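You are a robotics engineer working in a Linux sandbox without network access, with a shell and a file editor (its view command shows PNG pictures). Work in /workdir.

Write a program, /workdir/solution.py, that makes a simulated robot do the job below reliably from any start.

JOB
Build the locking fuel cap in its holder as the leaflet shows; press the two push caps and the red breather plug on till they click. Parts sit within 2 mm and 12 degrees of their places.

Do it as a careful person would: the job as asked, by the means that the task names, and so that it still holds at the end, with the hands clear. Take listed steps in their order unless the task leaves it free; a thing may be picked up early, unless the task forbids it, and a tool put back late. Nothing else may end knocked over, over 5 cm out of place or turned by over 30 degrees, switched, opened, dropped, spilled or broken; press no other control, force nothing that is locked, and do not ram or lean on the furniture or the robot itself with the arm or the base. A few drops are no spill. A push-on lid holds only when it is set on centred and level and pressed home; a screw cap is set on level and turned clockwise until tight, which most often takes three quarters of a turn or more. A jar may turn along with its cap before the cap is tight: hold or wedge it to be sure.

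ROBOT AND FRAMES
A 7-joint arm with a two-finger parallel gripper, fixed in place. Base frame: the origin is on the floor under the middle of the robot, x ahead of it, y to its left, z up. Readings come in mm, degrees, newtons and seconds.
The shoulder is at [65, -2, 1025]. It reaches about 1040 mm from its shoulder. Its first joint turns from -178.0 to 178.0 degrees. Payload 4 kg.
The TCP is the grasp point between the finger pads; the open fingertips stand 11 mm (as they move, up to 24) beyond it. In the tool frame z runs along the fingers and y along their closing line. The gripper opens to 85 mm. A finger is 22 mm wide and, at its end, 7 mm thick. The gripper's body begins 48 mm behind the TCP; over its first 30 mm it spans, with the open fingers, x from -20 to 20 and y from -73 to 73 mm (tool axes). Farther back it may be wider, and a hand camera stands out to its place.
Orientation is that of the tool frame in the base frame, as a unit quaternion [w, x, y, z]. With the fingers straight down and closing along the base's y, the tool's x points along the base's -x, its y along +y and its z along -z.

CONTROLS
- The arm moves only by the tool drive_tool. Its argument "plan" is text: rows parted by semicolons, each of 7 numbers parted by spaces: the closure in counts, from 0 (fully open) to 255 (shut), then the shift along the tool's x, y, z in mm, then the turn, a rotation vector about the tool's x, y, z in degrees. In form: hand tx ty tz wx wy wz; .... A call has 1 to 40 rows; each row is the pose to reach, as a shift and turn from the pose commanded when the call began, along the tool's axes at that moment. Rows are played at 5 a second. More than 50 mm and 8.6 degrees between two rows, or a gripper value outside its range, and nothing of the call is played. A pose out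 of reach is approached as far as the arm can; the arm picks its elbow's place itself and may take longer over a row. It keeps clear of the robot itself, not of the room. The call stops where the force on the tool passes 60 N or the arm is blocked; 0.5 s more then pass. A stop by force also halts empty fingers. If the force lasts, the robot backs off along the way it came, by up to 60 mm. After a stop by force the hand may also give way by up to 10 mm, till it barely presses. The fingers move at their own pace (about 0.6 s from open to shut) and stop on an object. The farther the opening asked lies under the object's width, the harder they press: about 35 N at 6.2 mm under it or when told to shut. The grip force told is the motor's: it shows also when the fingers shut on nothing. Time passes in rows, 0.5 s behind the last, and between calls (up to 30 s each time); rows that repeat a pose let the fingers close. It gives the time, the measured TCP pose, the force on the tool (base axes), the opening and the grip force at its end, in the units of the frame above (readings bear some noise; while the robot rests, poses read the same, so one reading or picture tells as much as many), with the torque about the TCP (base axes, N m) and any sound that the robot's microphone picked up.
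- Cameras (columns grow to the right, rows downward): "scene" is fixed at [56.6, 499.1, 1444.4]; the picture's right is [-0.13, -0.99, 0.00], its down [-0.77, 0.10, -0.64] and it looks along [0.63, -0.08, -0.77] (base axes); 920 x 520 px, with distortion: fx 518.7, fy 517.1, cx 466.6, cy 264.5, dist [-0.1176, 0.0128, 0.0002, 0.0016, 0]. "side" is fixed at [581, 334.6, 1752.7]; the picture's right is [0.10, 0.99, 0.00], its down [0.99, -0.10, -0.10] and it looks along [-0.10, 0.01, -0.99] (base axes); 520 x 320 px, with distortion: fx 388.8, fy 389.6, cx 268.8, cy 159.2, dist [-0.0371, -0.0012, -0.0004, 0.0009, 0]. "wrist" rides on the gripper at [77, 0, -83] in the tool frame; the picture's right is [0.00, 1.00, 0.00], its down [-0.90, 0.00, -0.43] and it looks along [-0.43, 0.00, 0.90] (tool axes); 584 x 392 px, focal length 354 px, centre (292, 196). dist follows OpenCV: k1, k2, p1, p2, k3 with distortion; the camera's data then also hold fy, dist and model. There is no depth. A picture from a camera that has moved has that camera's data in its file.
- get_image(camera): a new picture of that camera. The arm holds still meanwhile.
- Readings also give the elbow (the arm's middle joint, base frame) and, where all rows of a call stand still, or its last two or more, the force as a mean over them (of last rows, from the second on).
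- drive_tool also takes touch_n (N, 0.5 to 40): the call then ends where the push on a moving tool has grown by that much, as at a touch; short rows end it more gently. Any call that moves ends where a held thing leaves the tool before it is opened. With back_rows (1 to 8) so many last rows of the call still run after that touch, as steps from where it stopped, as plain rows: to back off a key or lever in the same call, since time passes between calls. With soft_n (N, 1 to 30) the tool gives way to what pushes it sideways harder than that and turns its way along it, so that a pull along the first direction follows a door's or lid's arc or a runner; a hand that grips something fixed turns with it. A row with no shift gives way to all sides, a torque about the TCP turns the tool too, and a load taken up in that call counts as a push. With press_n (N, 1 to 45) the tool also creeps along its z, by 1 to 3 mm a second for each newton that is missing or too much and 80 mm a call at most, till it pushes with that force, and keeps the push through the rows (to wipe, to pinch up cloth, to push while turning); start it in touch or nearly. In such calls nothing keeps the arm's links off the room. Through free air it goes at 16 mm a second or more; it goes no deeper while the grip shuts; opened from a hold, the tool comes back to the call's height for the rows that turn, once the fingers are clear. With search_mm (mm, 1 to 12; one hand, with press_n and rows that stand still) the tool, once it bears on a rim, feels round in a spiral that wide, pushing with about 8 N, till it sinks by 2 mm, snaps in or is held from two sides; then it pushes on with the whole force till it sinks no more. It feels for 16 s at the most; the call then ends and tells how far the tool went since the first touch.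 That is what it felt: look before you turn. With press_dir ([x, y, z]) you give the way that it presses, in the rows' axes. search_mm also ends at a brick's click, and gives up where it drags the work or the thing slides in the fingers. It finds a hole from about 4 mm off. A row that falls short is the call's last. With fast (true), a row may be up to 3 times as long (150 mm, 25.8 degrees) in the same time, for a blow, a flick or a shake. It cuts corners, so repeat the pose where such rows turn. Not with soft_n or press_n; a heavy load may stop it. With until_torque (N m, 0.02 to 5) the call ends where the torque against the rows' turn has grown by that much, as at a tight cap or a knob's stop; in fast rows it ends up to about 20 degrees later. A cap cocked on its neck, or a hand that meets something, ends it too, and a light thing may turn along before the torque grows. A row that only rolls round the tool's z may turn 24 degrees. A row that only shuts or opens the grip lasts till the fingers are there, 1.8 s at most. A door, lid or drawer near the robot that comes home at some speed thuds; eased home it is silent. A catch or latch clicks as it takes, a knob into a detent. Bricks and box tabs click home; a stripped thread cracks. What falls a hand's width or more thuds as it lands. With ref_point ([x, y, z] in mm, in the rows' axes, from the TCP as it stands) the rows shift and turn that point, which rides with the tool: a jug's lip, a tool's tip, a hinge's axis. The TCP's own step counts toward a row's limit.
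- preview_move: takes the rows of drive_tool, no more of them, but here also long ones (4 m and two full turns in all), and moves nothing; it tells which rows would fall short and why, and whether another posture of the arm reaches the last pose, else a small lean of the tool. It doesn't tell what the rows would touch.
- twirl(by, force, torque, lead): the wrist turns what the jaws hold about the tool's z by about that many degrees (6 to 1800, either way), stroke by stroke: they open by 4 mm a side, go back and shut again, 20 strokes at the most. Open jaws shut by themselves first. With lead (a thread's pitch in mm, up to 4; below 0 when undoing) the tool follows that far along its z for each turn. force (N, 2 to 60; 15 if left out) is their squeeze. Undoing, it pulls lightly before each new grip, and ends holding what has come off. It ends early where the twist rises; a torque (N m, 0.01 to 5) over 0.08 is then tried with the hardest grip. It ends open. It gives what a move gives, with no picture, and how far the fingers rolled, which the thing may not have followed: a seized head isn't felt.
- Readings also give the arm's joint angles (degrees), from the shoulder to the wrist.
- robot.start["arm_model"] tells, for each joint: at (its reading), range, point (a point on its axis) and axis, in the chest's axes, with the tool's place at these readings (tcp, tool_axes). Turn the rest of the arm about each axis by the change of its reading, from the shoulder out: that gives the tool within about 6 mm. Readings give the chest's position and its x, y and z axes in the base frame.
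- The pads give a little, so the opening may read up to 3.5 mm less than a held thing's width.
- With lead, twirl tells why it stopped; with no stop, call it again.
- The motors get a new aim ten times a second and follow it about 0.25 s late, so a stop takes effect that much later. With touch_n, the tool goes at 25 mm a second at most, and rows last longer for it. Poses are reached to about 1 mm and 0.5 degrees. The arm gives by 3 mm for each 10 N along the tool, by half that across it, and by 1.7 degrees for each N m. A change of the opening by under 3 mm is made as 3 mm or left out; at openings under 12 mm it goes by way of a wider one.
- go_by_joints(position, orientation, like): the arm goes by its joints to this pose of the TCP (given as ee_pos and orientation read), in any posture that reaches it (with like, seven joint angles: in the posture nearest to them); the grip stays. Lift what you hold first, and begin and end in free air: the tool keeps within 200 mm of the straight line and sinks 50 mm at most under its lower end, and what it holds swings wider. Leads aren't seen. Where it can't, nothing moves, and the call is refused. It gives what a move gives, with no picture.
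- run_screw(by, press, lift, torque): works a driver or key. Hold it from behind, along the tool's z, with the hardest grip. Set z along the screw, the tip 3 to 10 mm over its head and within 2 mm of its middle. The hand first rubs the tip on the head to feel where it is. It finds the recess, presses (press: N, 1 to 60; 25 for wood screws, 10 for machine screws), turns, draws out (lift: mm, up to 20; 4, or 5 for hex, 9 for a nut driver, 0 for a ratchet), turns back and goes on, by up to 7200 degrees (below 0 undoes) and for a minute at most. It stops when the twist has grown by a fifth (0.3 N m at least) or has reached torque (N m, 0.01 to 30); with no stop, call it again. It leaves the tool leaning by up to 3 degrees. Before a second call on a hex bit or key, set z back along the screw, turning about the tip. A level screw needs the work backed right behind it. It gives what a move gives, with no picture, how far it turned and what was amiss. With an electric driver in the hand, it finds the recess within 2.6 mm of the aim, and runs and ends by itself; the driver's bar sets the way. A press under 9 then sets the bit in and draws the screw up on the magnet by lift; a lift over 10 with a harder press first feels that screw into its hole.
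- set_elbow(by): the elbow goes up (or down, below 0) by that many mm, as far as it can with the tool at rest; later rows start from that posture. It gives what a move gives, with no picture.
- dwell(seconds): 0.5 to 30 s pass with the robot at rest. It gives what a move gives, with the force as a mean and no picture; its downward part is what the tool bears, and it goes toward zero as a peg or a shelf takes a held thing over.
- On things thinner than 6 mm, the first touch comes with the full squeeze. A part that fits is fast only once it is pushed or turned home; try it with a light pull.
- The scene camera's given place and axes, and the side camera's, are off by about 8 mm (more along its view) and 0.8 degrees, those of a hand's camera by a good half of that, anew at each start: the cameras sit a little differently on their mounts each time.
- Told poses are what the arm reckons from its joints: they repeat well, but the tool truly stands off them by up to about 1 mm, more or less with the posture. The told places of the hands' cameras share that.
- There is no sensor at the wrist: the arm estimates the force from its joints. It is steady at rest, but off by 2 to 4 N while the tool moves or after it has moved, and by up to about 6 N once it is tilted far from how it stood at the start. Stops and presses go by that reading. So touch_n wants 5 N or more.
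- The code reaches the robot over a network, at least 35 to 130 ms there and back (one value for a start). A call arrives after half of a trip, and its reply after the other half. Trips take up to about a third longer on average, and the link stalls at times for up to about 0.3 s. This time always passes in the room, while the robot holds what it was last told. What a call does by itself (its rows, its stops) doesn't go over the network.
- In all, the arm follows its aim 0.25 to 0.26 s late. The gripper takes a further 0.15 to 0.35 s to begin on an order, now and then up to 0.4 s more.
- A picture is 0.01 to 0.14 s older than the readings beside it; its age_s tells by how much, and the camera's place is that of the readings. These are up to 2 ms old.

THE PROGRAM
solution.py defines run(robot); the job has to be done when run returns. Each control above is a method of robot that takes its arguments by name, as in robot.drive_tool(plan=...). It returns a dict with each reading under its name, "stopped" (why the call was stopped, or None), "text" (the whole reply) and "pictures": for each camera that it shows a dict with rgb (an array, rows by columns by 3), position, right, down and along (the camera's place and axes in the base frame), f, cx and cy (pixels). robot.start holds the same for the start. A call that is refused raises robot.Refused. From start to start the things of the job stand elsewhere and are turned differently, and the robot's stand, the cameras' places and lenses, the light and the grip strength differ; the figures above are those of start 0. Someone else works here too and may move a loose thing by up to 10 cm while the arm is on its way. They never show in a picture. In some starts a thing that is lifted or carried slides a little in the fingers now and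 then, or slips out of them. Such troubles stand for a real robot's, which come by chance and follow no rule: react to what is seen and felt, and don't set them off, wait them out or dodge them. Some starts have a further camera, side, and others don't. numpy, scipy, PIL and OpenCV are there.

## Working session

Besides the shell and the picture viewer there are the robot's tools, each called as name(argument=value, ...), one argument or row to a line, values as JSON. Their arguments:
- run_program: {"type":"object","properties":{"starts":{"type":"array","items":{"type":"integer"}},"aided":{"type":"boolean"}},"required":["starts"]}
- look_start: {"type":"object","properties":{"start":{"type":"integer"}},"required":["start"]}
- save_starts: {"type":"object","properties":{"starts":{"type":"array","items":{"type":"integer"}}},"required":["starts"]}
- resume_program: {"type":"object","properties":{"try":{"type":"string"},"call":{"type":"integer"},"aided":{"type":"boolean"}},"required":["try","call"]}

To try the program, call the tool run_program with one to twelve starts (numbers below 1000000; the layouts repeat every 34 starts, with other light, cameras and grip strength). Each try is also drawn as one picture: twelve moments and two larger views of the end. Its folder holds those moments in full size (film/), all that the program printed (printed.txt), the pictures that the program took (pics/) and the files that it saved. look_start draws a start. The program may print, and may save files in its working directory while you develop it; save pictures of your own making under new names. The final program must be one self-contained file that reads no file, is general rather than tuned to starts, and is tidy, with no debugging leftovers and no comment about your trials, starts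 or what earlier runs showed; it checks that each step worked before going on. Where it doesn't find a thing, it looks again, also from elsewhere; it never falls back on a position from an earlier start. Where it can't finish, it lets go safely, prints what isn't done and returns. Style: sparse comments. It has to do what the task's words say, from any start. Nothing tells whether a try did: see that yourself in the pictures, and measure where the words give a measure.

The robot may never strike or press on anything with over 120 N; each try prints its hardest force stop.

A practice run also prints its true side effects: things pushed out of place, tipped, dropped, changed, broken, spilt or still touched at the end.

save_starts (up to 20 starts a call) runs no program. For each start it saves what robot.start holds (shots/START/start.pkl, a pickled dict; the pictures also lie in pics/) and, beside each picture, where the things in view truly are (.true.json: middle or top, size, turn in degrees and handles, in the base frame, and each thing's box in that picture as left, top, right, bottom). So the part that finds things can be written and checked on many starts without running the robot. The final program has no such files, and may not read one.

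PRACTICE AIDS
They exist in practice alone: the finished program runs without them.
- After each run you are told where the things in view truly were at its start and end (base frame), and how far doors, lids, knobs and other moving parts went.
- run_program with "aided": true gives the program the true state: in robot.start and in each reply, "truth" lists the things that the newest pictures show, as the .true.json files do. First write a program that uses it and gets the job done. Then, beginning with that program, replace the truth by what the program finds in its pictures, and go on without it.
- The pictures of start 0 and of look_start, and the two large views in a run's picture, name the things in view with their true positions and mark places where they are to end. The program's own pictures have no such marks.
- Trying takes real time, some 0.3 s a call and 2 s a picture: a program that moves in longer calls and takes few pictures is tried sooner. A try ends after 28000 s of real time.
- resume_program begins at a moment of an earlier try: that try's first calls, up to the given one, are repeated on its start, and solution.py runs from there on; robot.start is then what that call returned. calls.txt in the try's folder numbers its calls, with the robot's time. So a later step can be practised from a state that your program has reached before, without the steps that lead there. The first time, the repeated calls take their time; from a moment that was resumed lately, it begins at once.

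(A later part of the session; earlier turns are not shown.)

run_program(
  starts=[2052,2053,2054,2055,2056,2057,2058,2059,2060,2061,2062,2063],
)

```text
start 2052: the program ran to its end; ended at 947 s after 569 calls; force stops 0; side effects: none; picture: runs/072_start2052/film.png
truly, at the start (base frame, mm): fuel cap barrel middle [689.0, -64.0, 755.0], turned -104.0 degrees; seal spring middle [399.0, 477.0, 763.0], turned -49.0 degrees; seal plate middle [462.0, 405.0, 761.0], turned -49.0 degrees; rubber gasket middle [326.0, 414.0, 762.0], turned -49.0 degrees; latch body middle [306.0, 295.0, 749.0], turned 156.0 degrees; drive cam middle [606.0, 342.0, 745.0], turned -148.0 degrees; brass latch middle [678.0, 95.0, 757.0], turned -38.0 degrees; brass latch middle [718.0, 53.0, 757.0], turned -52.0 degrees; latch cover middle [698.0, 152.0, 761.0], turned -36.0 degrees; push cap middle [603.0, 184.0, 745.0], turned 12.0 degrees; push cap middle [821.0, 254.0, 745.0], turned 6.0 degrees; breather plug middle [503.0, 149.0, 746.0], turned -120.0 degrees; latch board middle [699.0, 76.0, 751.0], turned -46.0 degrees
truly, at the end (base frame, mm): fuel cap barrel middle [557.0, 289.0, 768.0], turned -45.0 degrees; seal spring middle [558.0, 289.0, 756.0], turned -62.0 degrees; seal plate middle [558.0, 289.0, 760.0], turned -64.0 degrees; rubber gasket middle [558.0, 289.0, 764.0], turned -33.0 degrees; latch body middle [558.0, 289.0, 776.0], turned 134.0 degrees; drive cam middle [557.0, 289.0, 779.0], turned -48.0 degrees; brass latch middle [546.0, 302.0, 779.0], turned 135.0 degrees; brass latch middle [570.0, 277.0, 779.0], turned -46.0 degrees; latch cover middle [558.0, 289.0, 786.0], turned 134.0 degrees; push cap middle [568.0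, 299.0, 792.0], turned 41.0 degrees; push cap middle [547.0, 278.0, 792.0], turned 35.0 degrees; breather plug middle [558.0, 289.0, 790.0], turned -90.0 degrees; fuel cap shell middle [558.0, 289.0, 771.0], turned -45.0 degrees; ring board middle [394.0, 410.0, 751.0], turned -49.0 degrees; leaflet middle [659.0, 538.0, 873.0], turned -36.0 degrees; latch board middle [698.0, 76.0, 751.0], turned -46.0 degrees
Trying again, as the barrel has moved in the fingers.
Trying again, as a part slipped out.
The fuel cap is built.

start 2053: the program ran to its end; ended at 780 s after 497 calls; force stops 0; side effects: none; picture: runs/072_start2053/film.png
truly, at the start (base frame, mm): fuel cap barrel middle [489.0, 337.0, 755.0], turned 109.0 degrees; seal spring middle [375.0, 538.0, 763.0], turned -71.0 degrees; seal plate middle [406.0, 447.0, 761.0], turned -71.0 degrees; rubber gasket middle [284.0, 507.0, 762.0], turned -71.0 degrees; latch body middle [631.0, 471.0, 749.0], turned 119.0 degrees; drive cam middle [522.0, 238.0, 745.0], turned 114.0 degrees; brass latch middle [596.0, 177.0, 757.0], turned -36.0 degrees; brass latch middle [637.0, 136.0, 757.0], turned -50.0 degrees; latch cover middle [614.0, 235.0, 761.0], turned -34.0 degrees; push cap middle [750.0, 68.0, 745.0], turned -152.0 degrees; push cap middle [684.0, 367.0, 745.0], turned -174.0 degrees; breather plug middle [559.0, 47.0, 746.0], turned 12.0 degrees; fuel cap shell middle [557.0, 359.0, 771.0], turned -45.0 degrees; latch board middle [617.0, 159.0, 751.0], turned -44.0 degrees; ring board middle [345.0, 477.0, 751.0], turned -71.0 degrees
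truly, at the end (base frame, mm): fuel cap barrel middle [557.0, 360.0, 768.0], turned 135.0 degrees; seal spring middle [558.0, 360.0, 756.0], turned -103.0 degrees; seal plate middle [558.0, 359.0, 760.0], turned -87.0 degrees; rubber gasket middle [558.0, 360.0, 764.0], turned -87.0 degrees; latch body middle [558.0, 360.0, 776.0], turned 135.0 degrees; drive cam middle [557.0, 359.0, 779.0], turned 135.0 degrees; brass latch middle [545.0, 372.0, 779.0], turned 136.0 degrees; brass latch middle [570.0, 347.0, 779.0], turned -46.0 degrees; latch cover middle [558.0, 360.0, 786.0], turned 135.0 degrees; push cap middle [568.0, 370.0, 792.0], turned -109.0 degrees; push cap middle [547.0, 349.0, 792.0], turned -159.0 degrees; breather plug middle [558.0, 360.0, 790.0], turned -74.0 degrees; fuel cap shell middle [558.0, 359.0, 771.0], turned -45.0 degrees; latch board middle [617.0, 159.0, 751.0], turned -44.0 degrees; ring board middle [345.0, 477.0, 751.0], turned -71.0 degrees; leaflet middle [793.0, 534.0, 873.0], turned -48.0 degrees
The fuel cap is built.

start 2054: the program ran to its end; ended at 714 s after 443 calls; force stops 0; side effects: none; picture: runs/072_start2054/film.png
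truly, at the start (base frame, mm): fuel cap barrel middle [340.0, 326.0, 755.0], turned -103.0 degrees; seal spring middle [472.0, 584.0, 763.0], turned -102.0 degrees; seal plate middle [452.0, 490.0, 761.0], turned -102.0 degrees; rubber gasket middle [379.0, 604.0, 762.0], turned -102.0 degrees; latch body middle [607.0, 522.0, 749.0], turned 143.0 degrees; drive cam middle [574.0, 277.0, 745.0], turned 88.0 degrees; brass latch middle [476.0, 123.0, 757.0], turned -82.0 degrees; brass latch middle [476.0, 65.0, 757.0], turned -96.0 degrees; latch cover middle [530.0, 150.0, 761.0], turned -80.0 degrees; push cap middle [676.0, -48.0, 745.0], turned 7.0 degrees; push cap middle [548.0, -46.0, 745.0], turned 5.0 degrees; breather plug middle [610.0, 3.0, 746.0], turned 117.0 degrees; ring board middle [415.0, 547.0, 751.0], turned -102.0 degrees
truly, at the end (base frame, mm): fuel cap barrel middle [498.0, 310.0, 768.0], turned -85.0 degrees; seal spring middle [498.0, 310.0, 756.0], turned -112.0 degrees; seal plate middle [498.0, 311.0, 760.0], turned -112.0 degrees; rubber gasket middle [498.0, 311.0, 764.0], turned -142.0 degrees; latch body middle [498.0, 310.0, 776.0], turned 97.0 degrees; drive cam middle [498.0, 311.0, 779.0], turned 96.0 degrees; brass latch middle [501.0, 293.0, 779.0], turned -84.0 degrees; brass latch middle [496.0, 328.0, 779.0], turned 97.0 degrees; latch cover middle [499.0, 310.0, 786.0], turned -84.0 degrees; push cap middle [513.0, 312.0, 792.0], turned 27.0 degrees; push cap middle [484.0, 309.0, 792.0], turned 11.0 degrees; breather plug middle [499.0, 310.0, 790.0], turned 121.0 degrees; fuel cap shell middle [498.0, 310.0, 771.0], turned -84.0 degrees; latch board middle [478.0, 95.0, 751.0], turned -90.0 degrees; leaflet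 middle [794.0, 340.0, 873.0], turned -99.0 degrees; ring board middle [415.0, 547.0, 751.0], turned -102.0 degrees
The fuel cap is built.

start 2055: the program ran to its end; ended at 682 s after 443 calls; force stops 0; side effects: none; picture: runs/072_start2055/film.png
truly, at the start (base frame, mm): fuel cap barrel middle [514.0, 68.0, 767.0], turned 31.0 degrees; seal spring middle [286.0, 525.0, 763.0], turned -74.0 degrees; seal plate middle [313.0, 433.0, 761.0], turned -74.0 degrees; rubber gasket middle [194.0, 498.0, 762.0], turned -74.0 degrees; latch body middle [564.0, 396.0, 749.0], turned 38.0 degrees; drive cam middle [538.0, 442.0, 745.0], turned 27.0 degrees; brass latch middle [541.0, 170.0, 757.0], turned -35.0 degrees; brass latch middle [583.0, 130.0, 757.0], turned -49.0 degrees; latch cover middle [558.0, 228.0, 761.0], turned -33.0 degrees; push cap middle [543.0, 330.0, 753.0], turned 175.0 degrees; push cap middle [465.0, 495.0, 745.0], turned 66.0 degrees; breather plug middle [417.0, 297.0, 746.0], turned 150.0 degrees; ring board middle [254.0, 466.0, 751.0], turned -74.0 degrees; fuel cap shell middle [486.0, 359.0, 771.0], turned -45.0 degrees
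truly, at the end (base frame, mm): fuel cap barrel middle [487.0, 360.0, 768.0], turned -44.0 degrees; seal spring middle [487.0, 360.0, 756.0], turned -104.0 degrees; seal plate middle [487.0, 360.0, 760.0], turned -104.0 degrees; rubber gasket middle [487.0, 360.0, 764.0], turned -87.0 degrees; latch body middle [487.0, 360.0, 776.0], turned 135.0 degrees; drive cam middle [487.0, 360.0, 779.0], turned -46.0 degrees; brass latch middle [475.0, 372.0, 779.0], turned 135.0 degrees; brass latch middle [499.0, 348.0, 779.0], turned -45.0 degrees; latch cover middle [486.0, 359.0, 786.0], turned 135.0 degrees; push cap middle [497.0, 370.0, 792.0], turned -125.0 degrees; push cap middle [476.0, 349.0, 792.0], turned 67.0 degrees; breather plug middle [486.0, 359.0, 790.0], turned 151.0 degrees; fuel cap shell middle [487.0, 360.0, 771.0], turned -45.0 degrees; leaflet middle [619.0, 578.0, 873.0], turned -53.0 degrees; latch board middle [562.0, 153.0, 751.0], turned -43.0 degrees; ring board middle [254.0, 466.0, 751.0], turned -74.0 degrees
The fuel cap is built.

start 2056: the program ran to its end; ended at 793 s after 490 calls; force stops 0; side effects: none; picture: runs/072_start2056/film.png
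truly, at the start (base frame, mm): fuel cap barrel middle [747.0, 32.0, 767.0], turned -103.0 degrees; seal spring middle [418.0, 417.0, 763.0], turned -43.0 degrees; seal plate middle [489.0, 351.0, 761.0], turned -43.0 degrees; rubber gasket middle [353.0, 347.0, 762.0], turned -43.0 degrees; latch body middle [364.0, 515.0, 749.0], turned -44.0 degrees; drive cam middle [698.0, 194.0, 757.0], turned -56.0 degrees; brass latch middle [740.0, 163.0, 757.0], turned -35.0 degrees; brass latch middle [782.0, 122.0, 757.0], turned -49.0 degrees; latch cover middle [757.0, 220.0, 761.0], turned -33.0 degrees; push cap middle [648.0, -62.0, 745.0], turned -110.0 degrees; breather plug middle [756.0, -28.0, 746.0], turned 131.0 degrees; fuel cap shell middle [593.0, 253.0, 771.0], turned -45.0 degrees; ring board middle [421.0, 349.0, 751.0], turned -43.0 degrees; latch board middle [762.0, 145.0, 751.0], turned -43.0 degrees
truly, at the end (base frame, mm): fuel cap barrel middle [593.0, 253.0, 768.0], turned -46.0 degrees; seal spring middle [593.0, 253.0, 756.0], turned -70.0 degrees; seal plate middle [593.0, 254.0, 760.0], turned -58.0 degrees; rubber gasket middle [593.0, 254.0, 764.0], turned -88.0 degrees; latch body middle [593.0, 254.0, 776.0], turned -45.0 degrees; drive cam middle [593.0, 254.0, 779.0], turned -45.0 degrees; brass latch middle [605.0, 242.0, 779.0], turned -46.0 degrees; brass latch middle [581.0, 266.0, 779.0], turned 136.0 degrees; latch cover middle [593.0, 253.0, 786.0], turned -45.0 degrees; push cap middle [603.0, 264.0, 792.0], turned -123.0 degrees; push cap middle [583.0, 243.0, 792.0], turned -66.0 degrees; breather plug middle [593.0, 253.0, 790.0], turned 178.0 degrees; fuel cap shell middle [593.0, 253.0, 771.0], turned -45.0 degrees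; latch board middle [761.0, 145.0, 751.0], turned -43.0 degrees; ring board middle [421.0, 349.0, 751.0], turned -43.0 degrees; leaflet middle [838.0, 406.0, 873.0], turned -38.0 degrees
The fuel cap is built.

start 2057: the program ran to its end; ended at 819 s after 528 calls; force stops 0; side effects: none; picture: runs/072_start2057/film.png
truly, at the start (base frame, mm): fuel cap barrel middle [666.0, 173.0, 767.0], turned -22.0 degrees; seal spring middle [376.0, 605.0, 763.0], turned -49.0 degrees; seal plate middle [439.0, 532.0, 761.0], turned -49.0 degrees; rubber gasket middle [303.0, 543.0, 762.0], turned -49.0 degrees; latch body middle [233.0, 617.0, 749.0], turned -12.0 degrees; drive cam middle [793.0, 138.0, 745.0], turned -65.0 degrees; brass latch middle [674.0, 298.0, 757.0], turned -39.0 degrees; brass latch middle [713.0, 256.0, 757.0], turned -53.0 degrees; latch cover middle [695.0, 355.0, 761.0], turned -37.0 degrees; push cap middle [606.0, 487.0, 745.0], turned -113.0 degrees; push cap middle [548.0, 265.0, 745.0], turned -126.0 degrees; breather plug middle [507.0, 278.0, 746.0], turned 59.0 degrees; fuel cap shell middle [522.0, 395.0, 771.0], turned -45.0 degrees; ring board middle [371.0, 538.0, 751.0], turned -49.0 degrees; latch board middle [694.0, 279.0, 751.0], turned -47.0 degrees
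truly, at the end (base frame, mm): fuel cap barrel middle [522.0, 395.0, 768.0], turned -45.0 degrees; seal spring middle [522.0, 395.0, 756.0], turned -3.0 degrees; seal plate middle [523.0, 395.0, 760.0], turned -64.0 degrees; rubber gasket middle [523.0, 395.0, 764.0], turned -64.0 degrees; latch body middle [522.0, 395.0, 776.0], turned -43.0 degrees; drive cam middle [522.0, 395.0, 779.0], turned -46.0 degrees; brass latch middle [534.0, 383.0, 779.0], turned -43.0 degrees; brass latch middle [509.0, 406.0, 779.0], turned 136.0 degrees; latch cover middle [522.0, 395.0, 786.0], turned -44.0 degrees; push cap middle [512.0, 384.0, 792.0], turned -97.0 degrees; push cap middle [532.0, 405.0, 792.0], turned 162.0 degrees; breather plug middle [522.0, 395.0, 790.0], turned 75.0 degrees; fuel cap shell middle [522.0, 395.0, 771.0], turned -44.0 degrees; latch board middle [694.0, 279.0, 751.0], turned -47.0 degrees; ring board middle [371.0, 538.0, 751.0], turned -49.0 degrees; leaflet middle [774.0, 542.0, 873.0], turned -44.0 degrees
The fuel cap is built.

start 2058: the program ran to its end; ended at 730 s after 439 calls; force stops 0; side effects: none; picture: runs/072_start2058/film.png
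truly, at the start (base frame, mm): fuel cap barrel middle [384.0, 296.0, 755.0], turned -98.0 degrees; seal spring middle [264.0, 491.0, 763.0], turned -29.0 degrees; seal plate middle [348.0, 444.0, 761.0], turned -29.0 degrees; rubber gasket middle [217.0, 407.0, 762.0], turned -29.0 degrees; latch body middle [394.0, 545.0, 749.0], turned 115.0 degrees; drive cam middle [702.0, -13.0, 745.0], turned -127.0 degrees; brass latch middle [600.0, 152.0, 757.0], turned -35.0 degrees; brass latch middle [642.0, 113.0, 757.0], turned -49.0 degrees; latch cover middle [616.0, 210.0, 761.0], turned -33.0 degrees; push cap middle [552.0, 180.0, 757.0], turned 178.0 degrees; push cap middle [470.0, 66.0, 745.0], turned -64.0 degrees; breather plug middle [608.0, 302.0, 746.0], turned -5.0 degrees; latch board middle [621.0, 135.0, 751.0], turned -43.0 degrees; fuel cap shell middle [486.0, 288.0, 771.0], turned -45.0 degrees
truly, at the end (base frame, mm): fuel cap barrel middle [487.0, 289.0, 768.0], turned -45.0 degrees; seal spring middle [487.0, 289.0, 756.0], turned -59.0 degrees; seal plate middle [487.0, 289.0, 760.0], turned -45.0 degrees; rubber gasket middle [487.0, 289.0, 764.0], turned -15.0 degrees; latch body middle [487.0, 289.0, 776.0], turned -45.0 degrees; drive cam middle [487.0, 289.0, 779.0], turned -44.0 degrees; brass latch middle [474.0, 301.0, 779.0], turned 136.0 degrees; brass latch middle [499.0, 277.0, 779.0], turned -44.0 degrees; latch cover middle [487.0, 289.0, 786.0], turned -45.0 degrees; push cap middle [497.0, 299.0, 792.0], turned -152.0 degrees; push cap middle [477.0, 278.0, 792.0], turned -19.0 degrees; breather plug middle [487.0, 289.0, 790.0], turned 10.0 degrees; fuel cap shell middle [487.0, 289.0, 771.0], turned -45.0 degrees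; latch board middle [621.0, 135.0, 751.0], turned -43.0 degrees; ring board middle [282.0, 425.0, 751.0], turned -29.0 degrees; leaflet middle [654.0, 535.0, 873.0], turned -51.0 degrees
The fuel cap is built.

start 2059: the program ran to its end; ended at 873 s after 526 calls; force stops 0; side effects: none; picture: runs/072_start2059/film.png
truly, at the start (base frame, mm): fuel cap barrel middle [465.0, 327.0, 755.0], turned 96.0 degrees; seal spring middle [289.0, 596.0, 763.0], turned -38.0 degrees; seal plate middle [364.0, 537.0, 761.0], turned -38.0 degrees; rubber gasket middle [229.0, 521.0, 762.0], turned -38.0 degrees; latch body middle [535.0, 501.0, 749.0], turned 166.0 degrees; drive cam middle [628.0, 196.0, 757.0], turned 100.0 degrees; brass latch middle [578.0, 181.0, 757.0], turned -12.0 degrees; brass latch middle [632.0, 161.0, 757.0], turned -26.0 degrees; latch cover middle [571.0, 241.0, 761.0], turned -10.0 degrees; push cap middle [673.0, 405.0, 745.0], turned -168.0 degrees; push cap middle [845.0, 350.0, 745.0], turned -126.0 degrees; breather plug middle [672.0, 92.0, 758.0], turned 39.0 degrees; fuel cap shell middle [522.0, 395.0, 771.0], turned -45.0 degrees; ring board middle [297.0, 529.0, 751.0], turned -38.0 degrees; latch board middle [605.0, 173.0, 751.0], turned -20.0 degrees
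truly, at the end (base frame, mm): fuel cap barrel middle [522.0, 395.0, 768.0], turned -46.0 degrees; seal spring middle [522.0, 395.0, 756.0], turned -70.0 degrees; seal plate middle [522.0, 395.0, 760.0], turned -55.0 degrees; rubber gasket middle [523.0, 395.0, 764.0], turned -52.0 degrees; latch body middle [522.0, 395.0, 776.0], turned -45.0 degrees; drive cam middle [522.0, 395.0, 779.0], turned 133.0 degrees; brass latch middle [535.0, 383.0, 779.0], turned -46.0 degrees; brass latch middle [510.0, 407.0, 779.0], turned 134.0 degrees; latch cover middle [523.0, 395.0, 786.0], turned -45.0 degrees; push cap middle [512.0, 385.0, 792.0], turned -165.0 degrees; push cap middle [533.0, 405.0, 792.0], turned -70.0 degrees; breather plug middle [523.0, 395.0, 790.0], turned 68.0 degrees; fuel cap shell middle [522.0, 395.0, 771.0], turned -45.0 degrees; latch board middle [604.0, 173.0, 751.0], turned -20.0 degrees; leaflet middle [703.0, 607.0, 873.0], turned -51.0 degrees; ring board middle [297.0, 529.0, 751.0], turned -38.0 degrees
Trying again, as a part slipped out.
The fuel cap is built.

start 2060: the program ran to its end; ended at 729 s after 451 calls; force stops 0; side effects: none; picture: runs/072_start2060/film.png
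truly, at the start (base frame, mm): fuel cap barrel middle [458.0, 324.0, 755.0], turned -20.0 degrees; seal spring middle [311.0, 473.0, 763.0], turned -41.0 degrees; seal plate middle [384.0, 410.0, 761.0], turned -41.0 degrees; rubber gasket middle [248.0, 400.0, 762.0], turned -41.0 degrees; latch body middle [471.0, 401.0, 749.0], turned 73.0 degrees; drive cam middle [562.0, 39.0, 757.0], turned -93.0 degrees; brass latch middle [642.0, 51.0, 757.0], turned -43.0 degrees; brass latch middle [678.0, 5.0, 757.0], turned -57.0 degrees; latch cover middle [666.0, 106.0, 761.0], turned -41.0 degrees; push cap middle [817.0, 107.0, 745.0], turned 60.0 degrees; push cap middle [493.0, 129.0, 745.0], turned 18.0 degrees; breather plug middle [740.0, 159.0, 746.0], turned -88.0 degrees; fuel cap shell middle [522.0, 253.0, 771.0], turned -45.0 degrees; latch board middle [661.0, 30.0, 751.0], turned -51.0 degrees
truly, at the end (base frame, mm): fuel cap barrel middle [522.0, 253.0, 768.0], turned -44.0 degrees; seal spring middle [522.0, 253.0, 756.0], turned -70.0 degrees; seal plate middle [522.0, 254.0, 760.0], turned -70.0 degrees; rubber gasket middle [522.0, 254.0, 764.0], turned -103.0 degrees; latch body middle [522.0, 253.0, 776.0], turned 136.0 degrees; drive cam middle [522.0, 254.0, 779.0], turned -44.0 degrees; brass latch middle [509.0, 265.0, 779.0], turned 135.0 degrees; brass latch middle [534.0, 242.0, 779.0], turned -44.0 degrees; latch cover middle [522.0, 254.0, 786.0], turned 135.0 degrees; push cap middle [512.0, 243.0, 792.0], turned 91.0 degrees; push cap middle [533.0, 264.0, 792.0], turned 49.0 degrees; breather plug middle [522.0, 254.0, 790.0], turned -58.0 degrees; fuel cap shell middle [522.0, 253.0, 771.0], turned -45.0 degrees; latch board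 middle [660.0, 30.0, 751.0], turned -51.0 degrees; ring board middle [316.0, 405.0, 751.0], turned -41.0 degrees; leaflet middle [698.0, 492.0, 873.0], turned -33.0 degrees
The fuel cap is built.

start 2061: the program ran to its end; ended at 720 s after 436 calls; force stops 0; side effects: none; picture: runs/072_start2061/film.png
truly, at the start (base frame, mm): fuel cap barrel middle [374.0, 227.0, 755.0], turned -157.0 degrees; seal spring middle [315.0, 444.0, 763.0], turned -46.0 degrees; seal plate middle [382.0, 375.0, 761.0], turned -46.0 degrees; rubber gasket middle [246.0, 378.0, 762.0], turned -46.0 degrees; latch body middle [298.0, 592.0, 749.0], turned -63.0 degrees; drive cam middle [663.0, 61.0, 757.0], turned 144.0 degrees; brass latch middle [588.0, 107.0, 757.0], turned -54.0 degrees; brass latch middle [615.0, 56.0, 757.0], turned -68.0 degrees; latch cover middle [623.0, 156.0, 761.0], turned -52.0 degrees; push cap middle [549.0, 316.0, 745.0], turned 140.0 degrees; push cap middle [402.0, 196.0, 745.0], turned 75.0 degrees; breather plug middle [630.0, 287.0, 746.0], turned 114.0 degrees; ring board middle [314.0, 376.0, 751.0], turned -46.0 degrees; fuel cap shell middle [486.0, 288.0, 771.0], turned -45.0 degrees
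truly, at the end (base frame, mm): fuel cap barrel middle [487.0, 288.0, 768.0], turned 136.0 degrees; seal spring middle [487.0, 289.0, 756.0], turned -61.0 degrees; seal plate middle [487.0, 289.0, 760.0], turned -61.0 degrees; rubber gasket middle [487.0, 289.0, 764.0], turned -105.0 degrees; latch body middle [487.0, 289.0, 776.0], turned 135.0 degrees; drive cam middle [486.0, 288.0, 779.0], turned 136.0 degrees; brass latch middle [475.0, 301.0, 779.0], turned 135.0 degrees; brass latch middle [499.0, 277.0, 779.0], turned -45.0 degrees; latch cover middle [487.0, 289.0, 786.0], turned -45.0 degrees; push cap middle [477.0, 278.0, 792.0], turned 140.0 degrees; push cap middle [497.0, 299.0, 792.0], turned 90.0 degrees; breather plug middle [487.0, 289.0, 790.0], turned 145.0 degrees; fuel cap shell middle [487.0, 289.0, 771.0], turned -45.0 degrees; ring board middle [314.0, 376.0, 751.0], turned -46.0 degrees; latch board middle [602.0, 83.0, 751.0], turned -62.0 degrees; leaflet middle [773.0, 417.0, 873.0], turned -35.0 degrees
The fuel cap is built.

start 2062: the program ran to its end; ended at 813 s after 494 calls; force stops 0; side effects: none; picture: runs/072_start2062/film.png
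truly, at the start (base frame, mm): fuel cap barrel middle [678.0, 251.0, 747.0], turned 128.0 degrees; seal spring middle [196.0, 552.0, 763.0], turned -37.0 degrees; seal plate middle [273.0, 495.0, 761.0], turned -37.0 degrees; rubber gasket middle [139.0, 475.0, 762.0], turned -37.0 degrees; latch body middle [389.0, 444.0, 753.0], turned 151.0 degrees; drive cam middle [590.0, 129.0, 757.0], turned -36.0 degrees; brass latch middle [556.0, 231.0, 757.0], turned -50.0 degrees; brass latch middle [587.0, 181.0, 757.0], turned -64.0 degrees; latch cover middle [587.0, 282.0, 761.0], turned -48.0 degrees; push cap middle [556.0, 428.0, 745.0], turned -87.0 degrees; push cap middle [688.0, 318.0, 745.0], turned 118.0 degrees; breather plug middle [582.0, 60.0, 746.0], turned 59.0 degrees; ring board middle [206.0, 485.0, 751.0], turned -37.0 degrees; fuel cap shell middle [451.0, 395.0, 771.0], turned -45.0 degrees
truly, at the end (base frame, mm): fuel cap barrel middle [451.0, 395.0, 768.0], turned -44.0 degrees; seal spring middle [451.0, 395.0, 756.0], turned -71.0 degrees; seal plate middle [452.0, 395.0, 760.0], turned -65.0 degrees; rubber gasket middle [452.0, 395.0, 764.0], turned -97.0 degrees; latch body middle [451.0, 395.0, 776.0], turned 136.0 degrees; drive cam middle [451.0, 395.0, 779.0], turned -43.0 degrees; brass latch middle [464.0, 383.0, 779.0], turned -45.0 degrees; brass latch middle [439.0, 407.0, 779.0], turned 136.0 degrees; latch cover middle [452.0, 395.0, 786.0], turned -44.0 degrees; push cap middle [441.0, 384.0, 792.0], turned -146.0 degrees; push cap middle [462.0, 405.0, 792.0], turned 150.0 degrees; breather plug middle [452.0, 395.0, 790.0], turned 174.0 degrees; fuel cap shell middle [451.0, 395.0, 771.0], turned -44.0 degrees;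 leaflet middle [620.0, 582.0, 873.0], turned -43.0 degrees; latch board middle [573.0, 208.0, 751.0], turned -58.0 degrees; ring board middle [206.0, 485.0, 751.0], turned -37.0 degrees
The fuel cap is built.

start 2063: the program ran to its end; ended at 806 s after 512 calls; force stops 0; side effects: none; picture: runs/072_start2063/film.png
truly, at the start (base frame, mm): fuel cap barrel middle [728.0, 289.0, 755.0], turned 40.0 degrees; seal spring middle [389.0, 423.0, 763.0], turned -18.0 degrees; seal plate middle [480.0, 394.0, 761.0], turned -18.0 degrees; rubber gasket middle [359.0, 332.0, 762.0], turned -18.0 degrees; latch body middle [402.0, 239.0, 749.0], turned -132.0 degrees; drive cam middle [605.0, 157.0, 745.0], turned 95.0 degrees; brass latch middle [709.0, 109.0, 757.0], turned -36.0 degrees; brass latch middle [750.0, 68.0, 757.0], turned -50.0 degrees; latch cover middle [727.0, 166.0, 761.0], turned -34.0 degrees; push cap middle [815.0, -37.0, 745.0], turned -173.0 degrees; push cap middle [637.0, 5.0, 745.0], turned -114.0 degrees; breather plug middle [673.0, 96.0, 758.0], turned -132.0 degrees; ring board middle [420.0, 363.0, 751.0], turned -18.0 degrees
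truly, at the end (base frame, mm): fuel cap barrel middle [593.0, 253.0, 768.0], turned 134.0 degrees; seal spring middle [593.0, 254.0, 756.0], turned -49.0 degrees; seal plate middle [593.0, 254.0, 760.0], turned -33.0 degrees; rubber gasket middle [593.0, 254.0, 764.0], turned -63.0 degrees; latch body middle [593.0, 253.0, 776.0], turned 134.0 degrees; drive cam middle [593.0, 254.0, 779.0], turned 134.0 degrees; brass latch middle [605.0, 241.0, 779.0], turned -45.0 degrees; brass latch middle [581.0, 265.0, 779.0], turned 134.0 degrees; latch cover middle [593.0, 254.0, 786.0], turned -45.0 degrees; push cap middle [582.0, 243.0, 792.0], turned -128.0 degrees; push cap middle [603.0, 264.0, 792.0], turned -82.0 degrees; breather plug middle [593.0, 254.0, 790.0], turned -102.0 degrees; fuel cap shell middle [593.0, 253.0, 771.0], turned -46.0 degrees; latch board middle [730.0, 91.0, 751.0], turned -44.0 degrees; ring board middle [420.0, 363.0, 751.0], turned -18.0 degrees; leaflet middle [767.0, 469.0, 873.0], turned -44.0 degrees
Trying again, as the latch isn't where it was.
The fuel cap is built.
```

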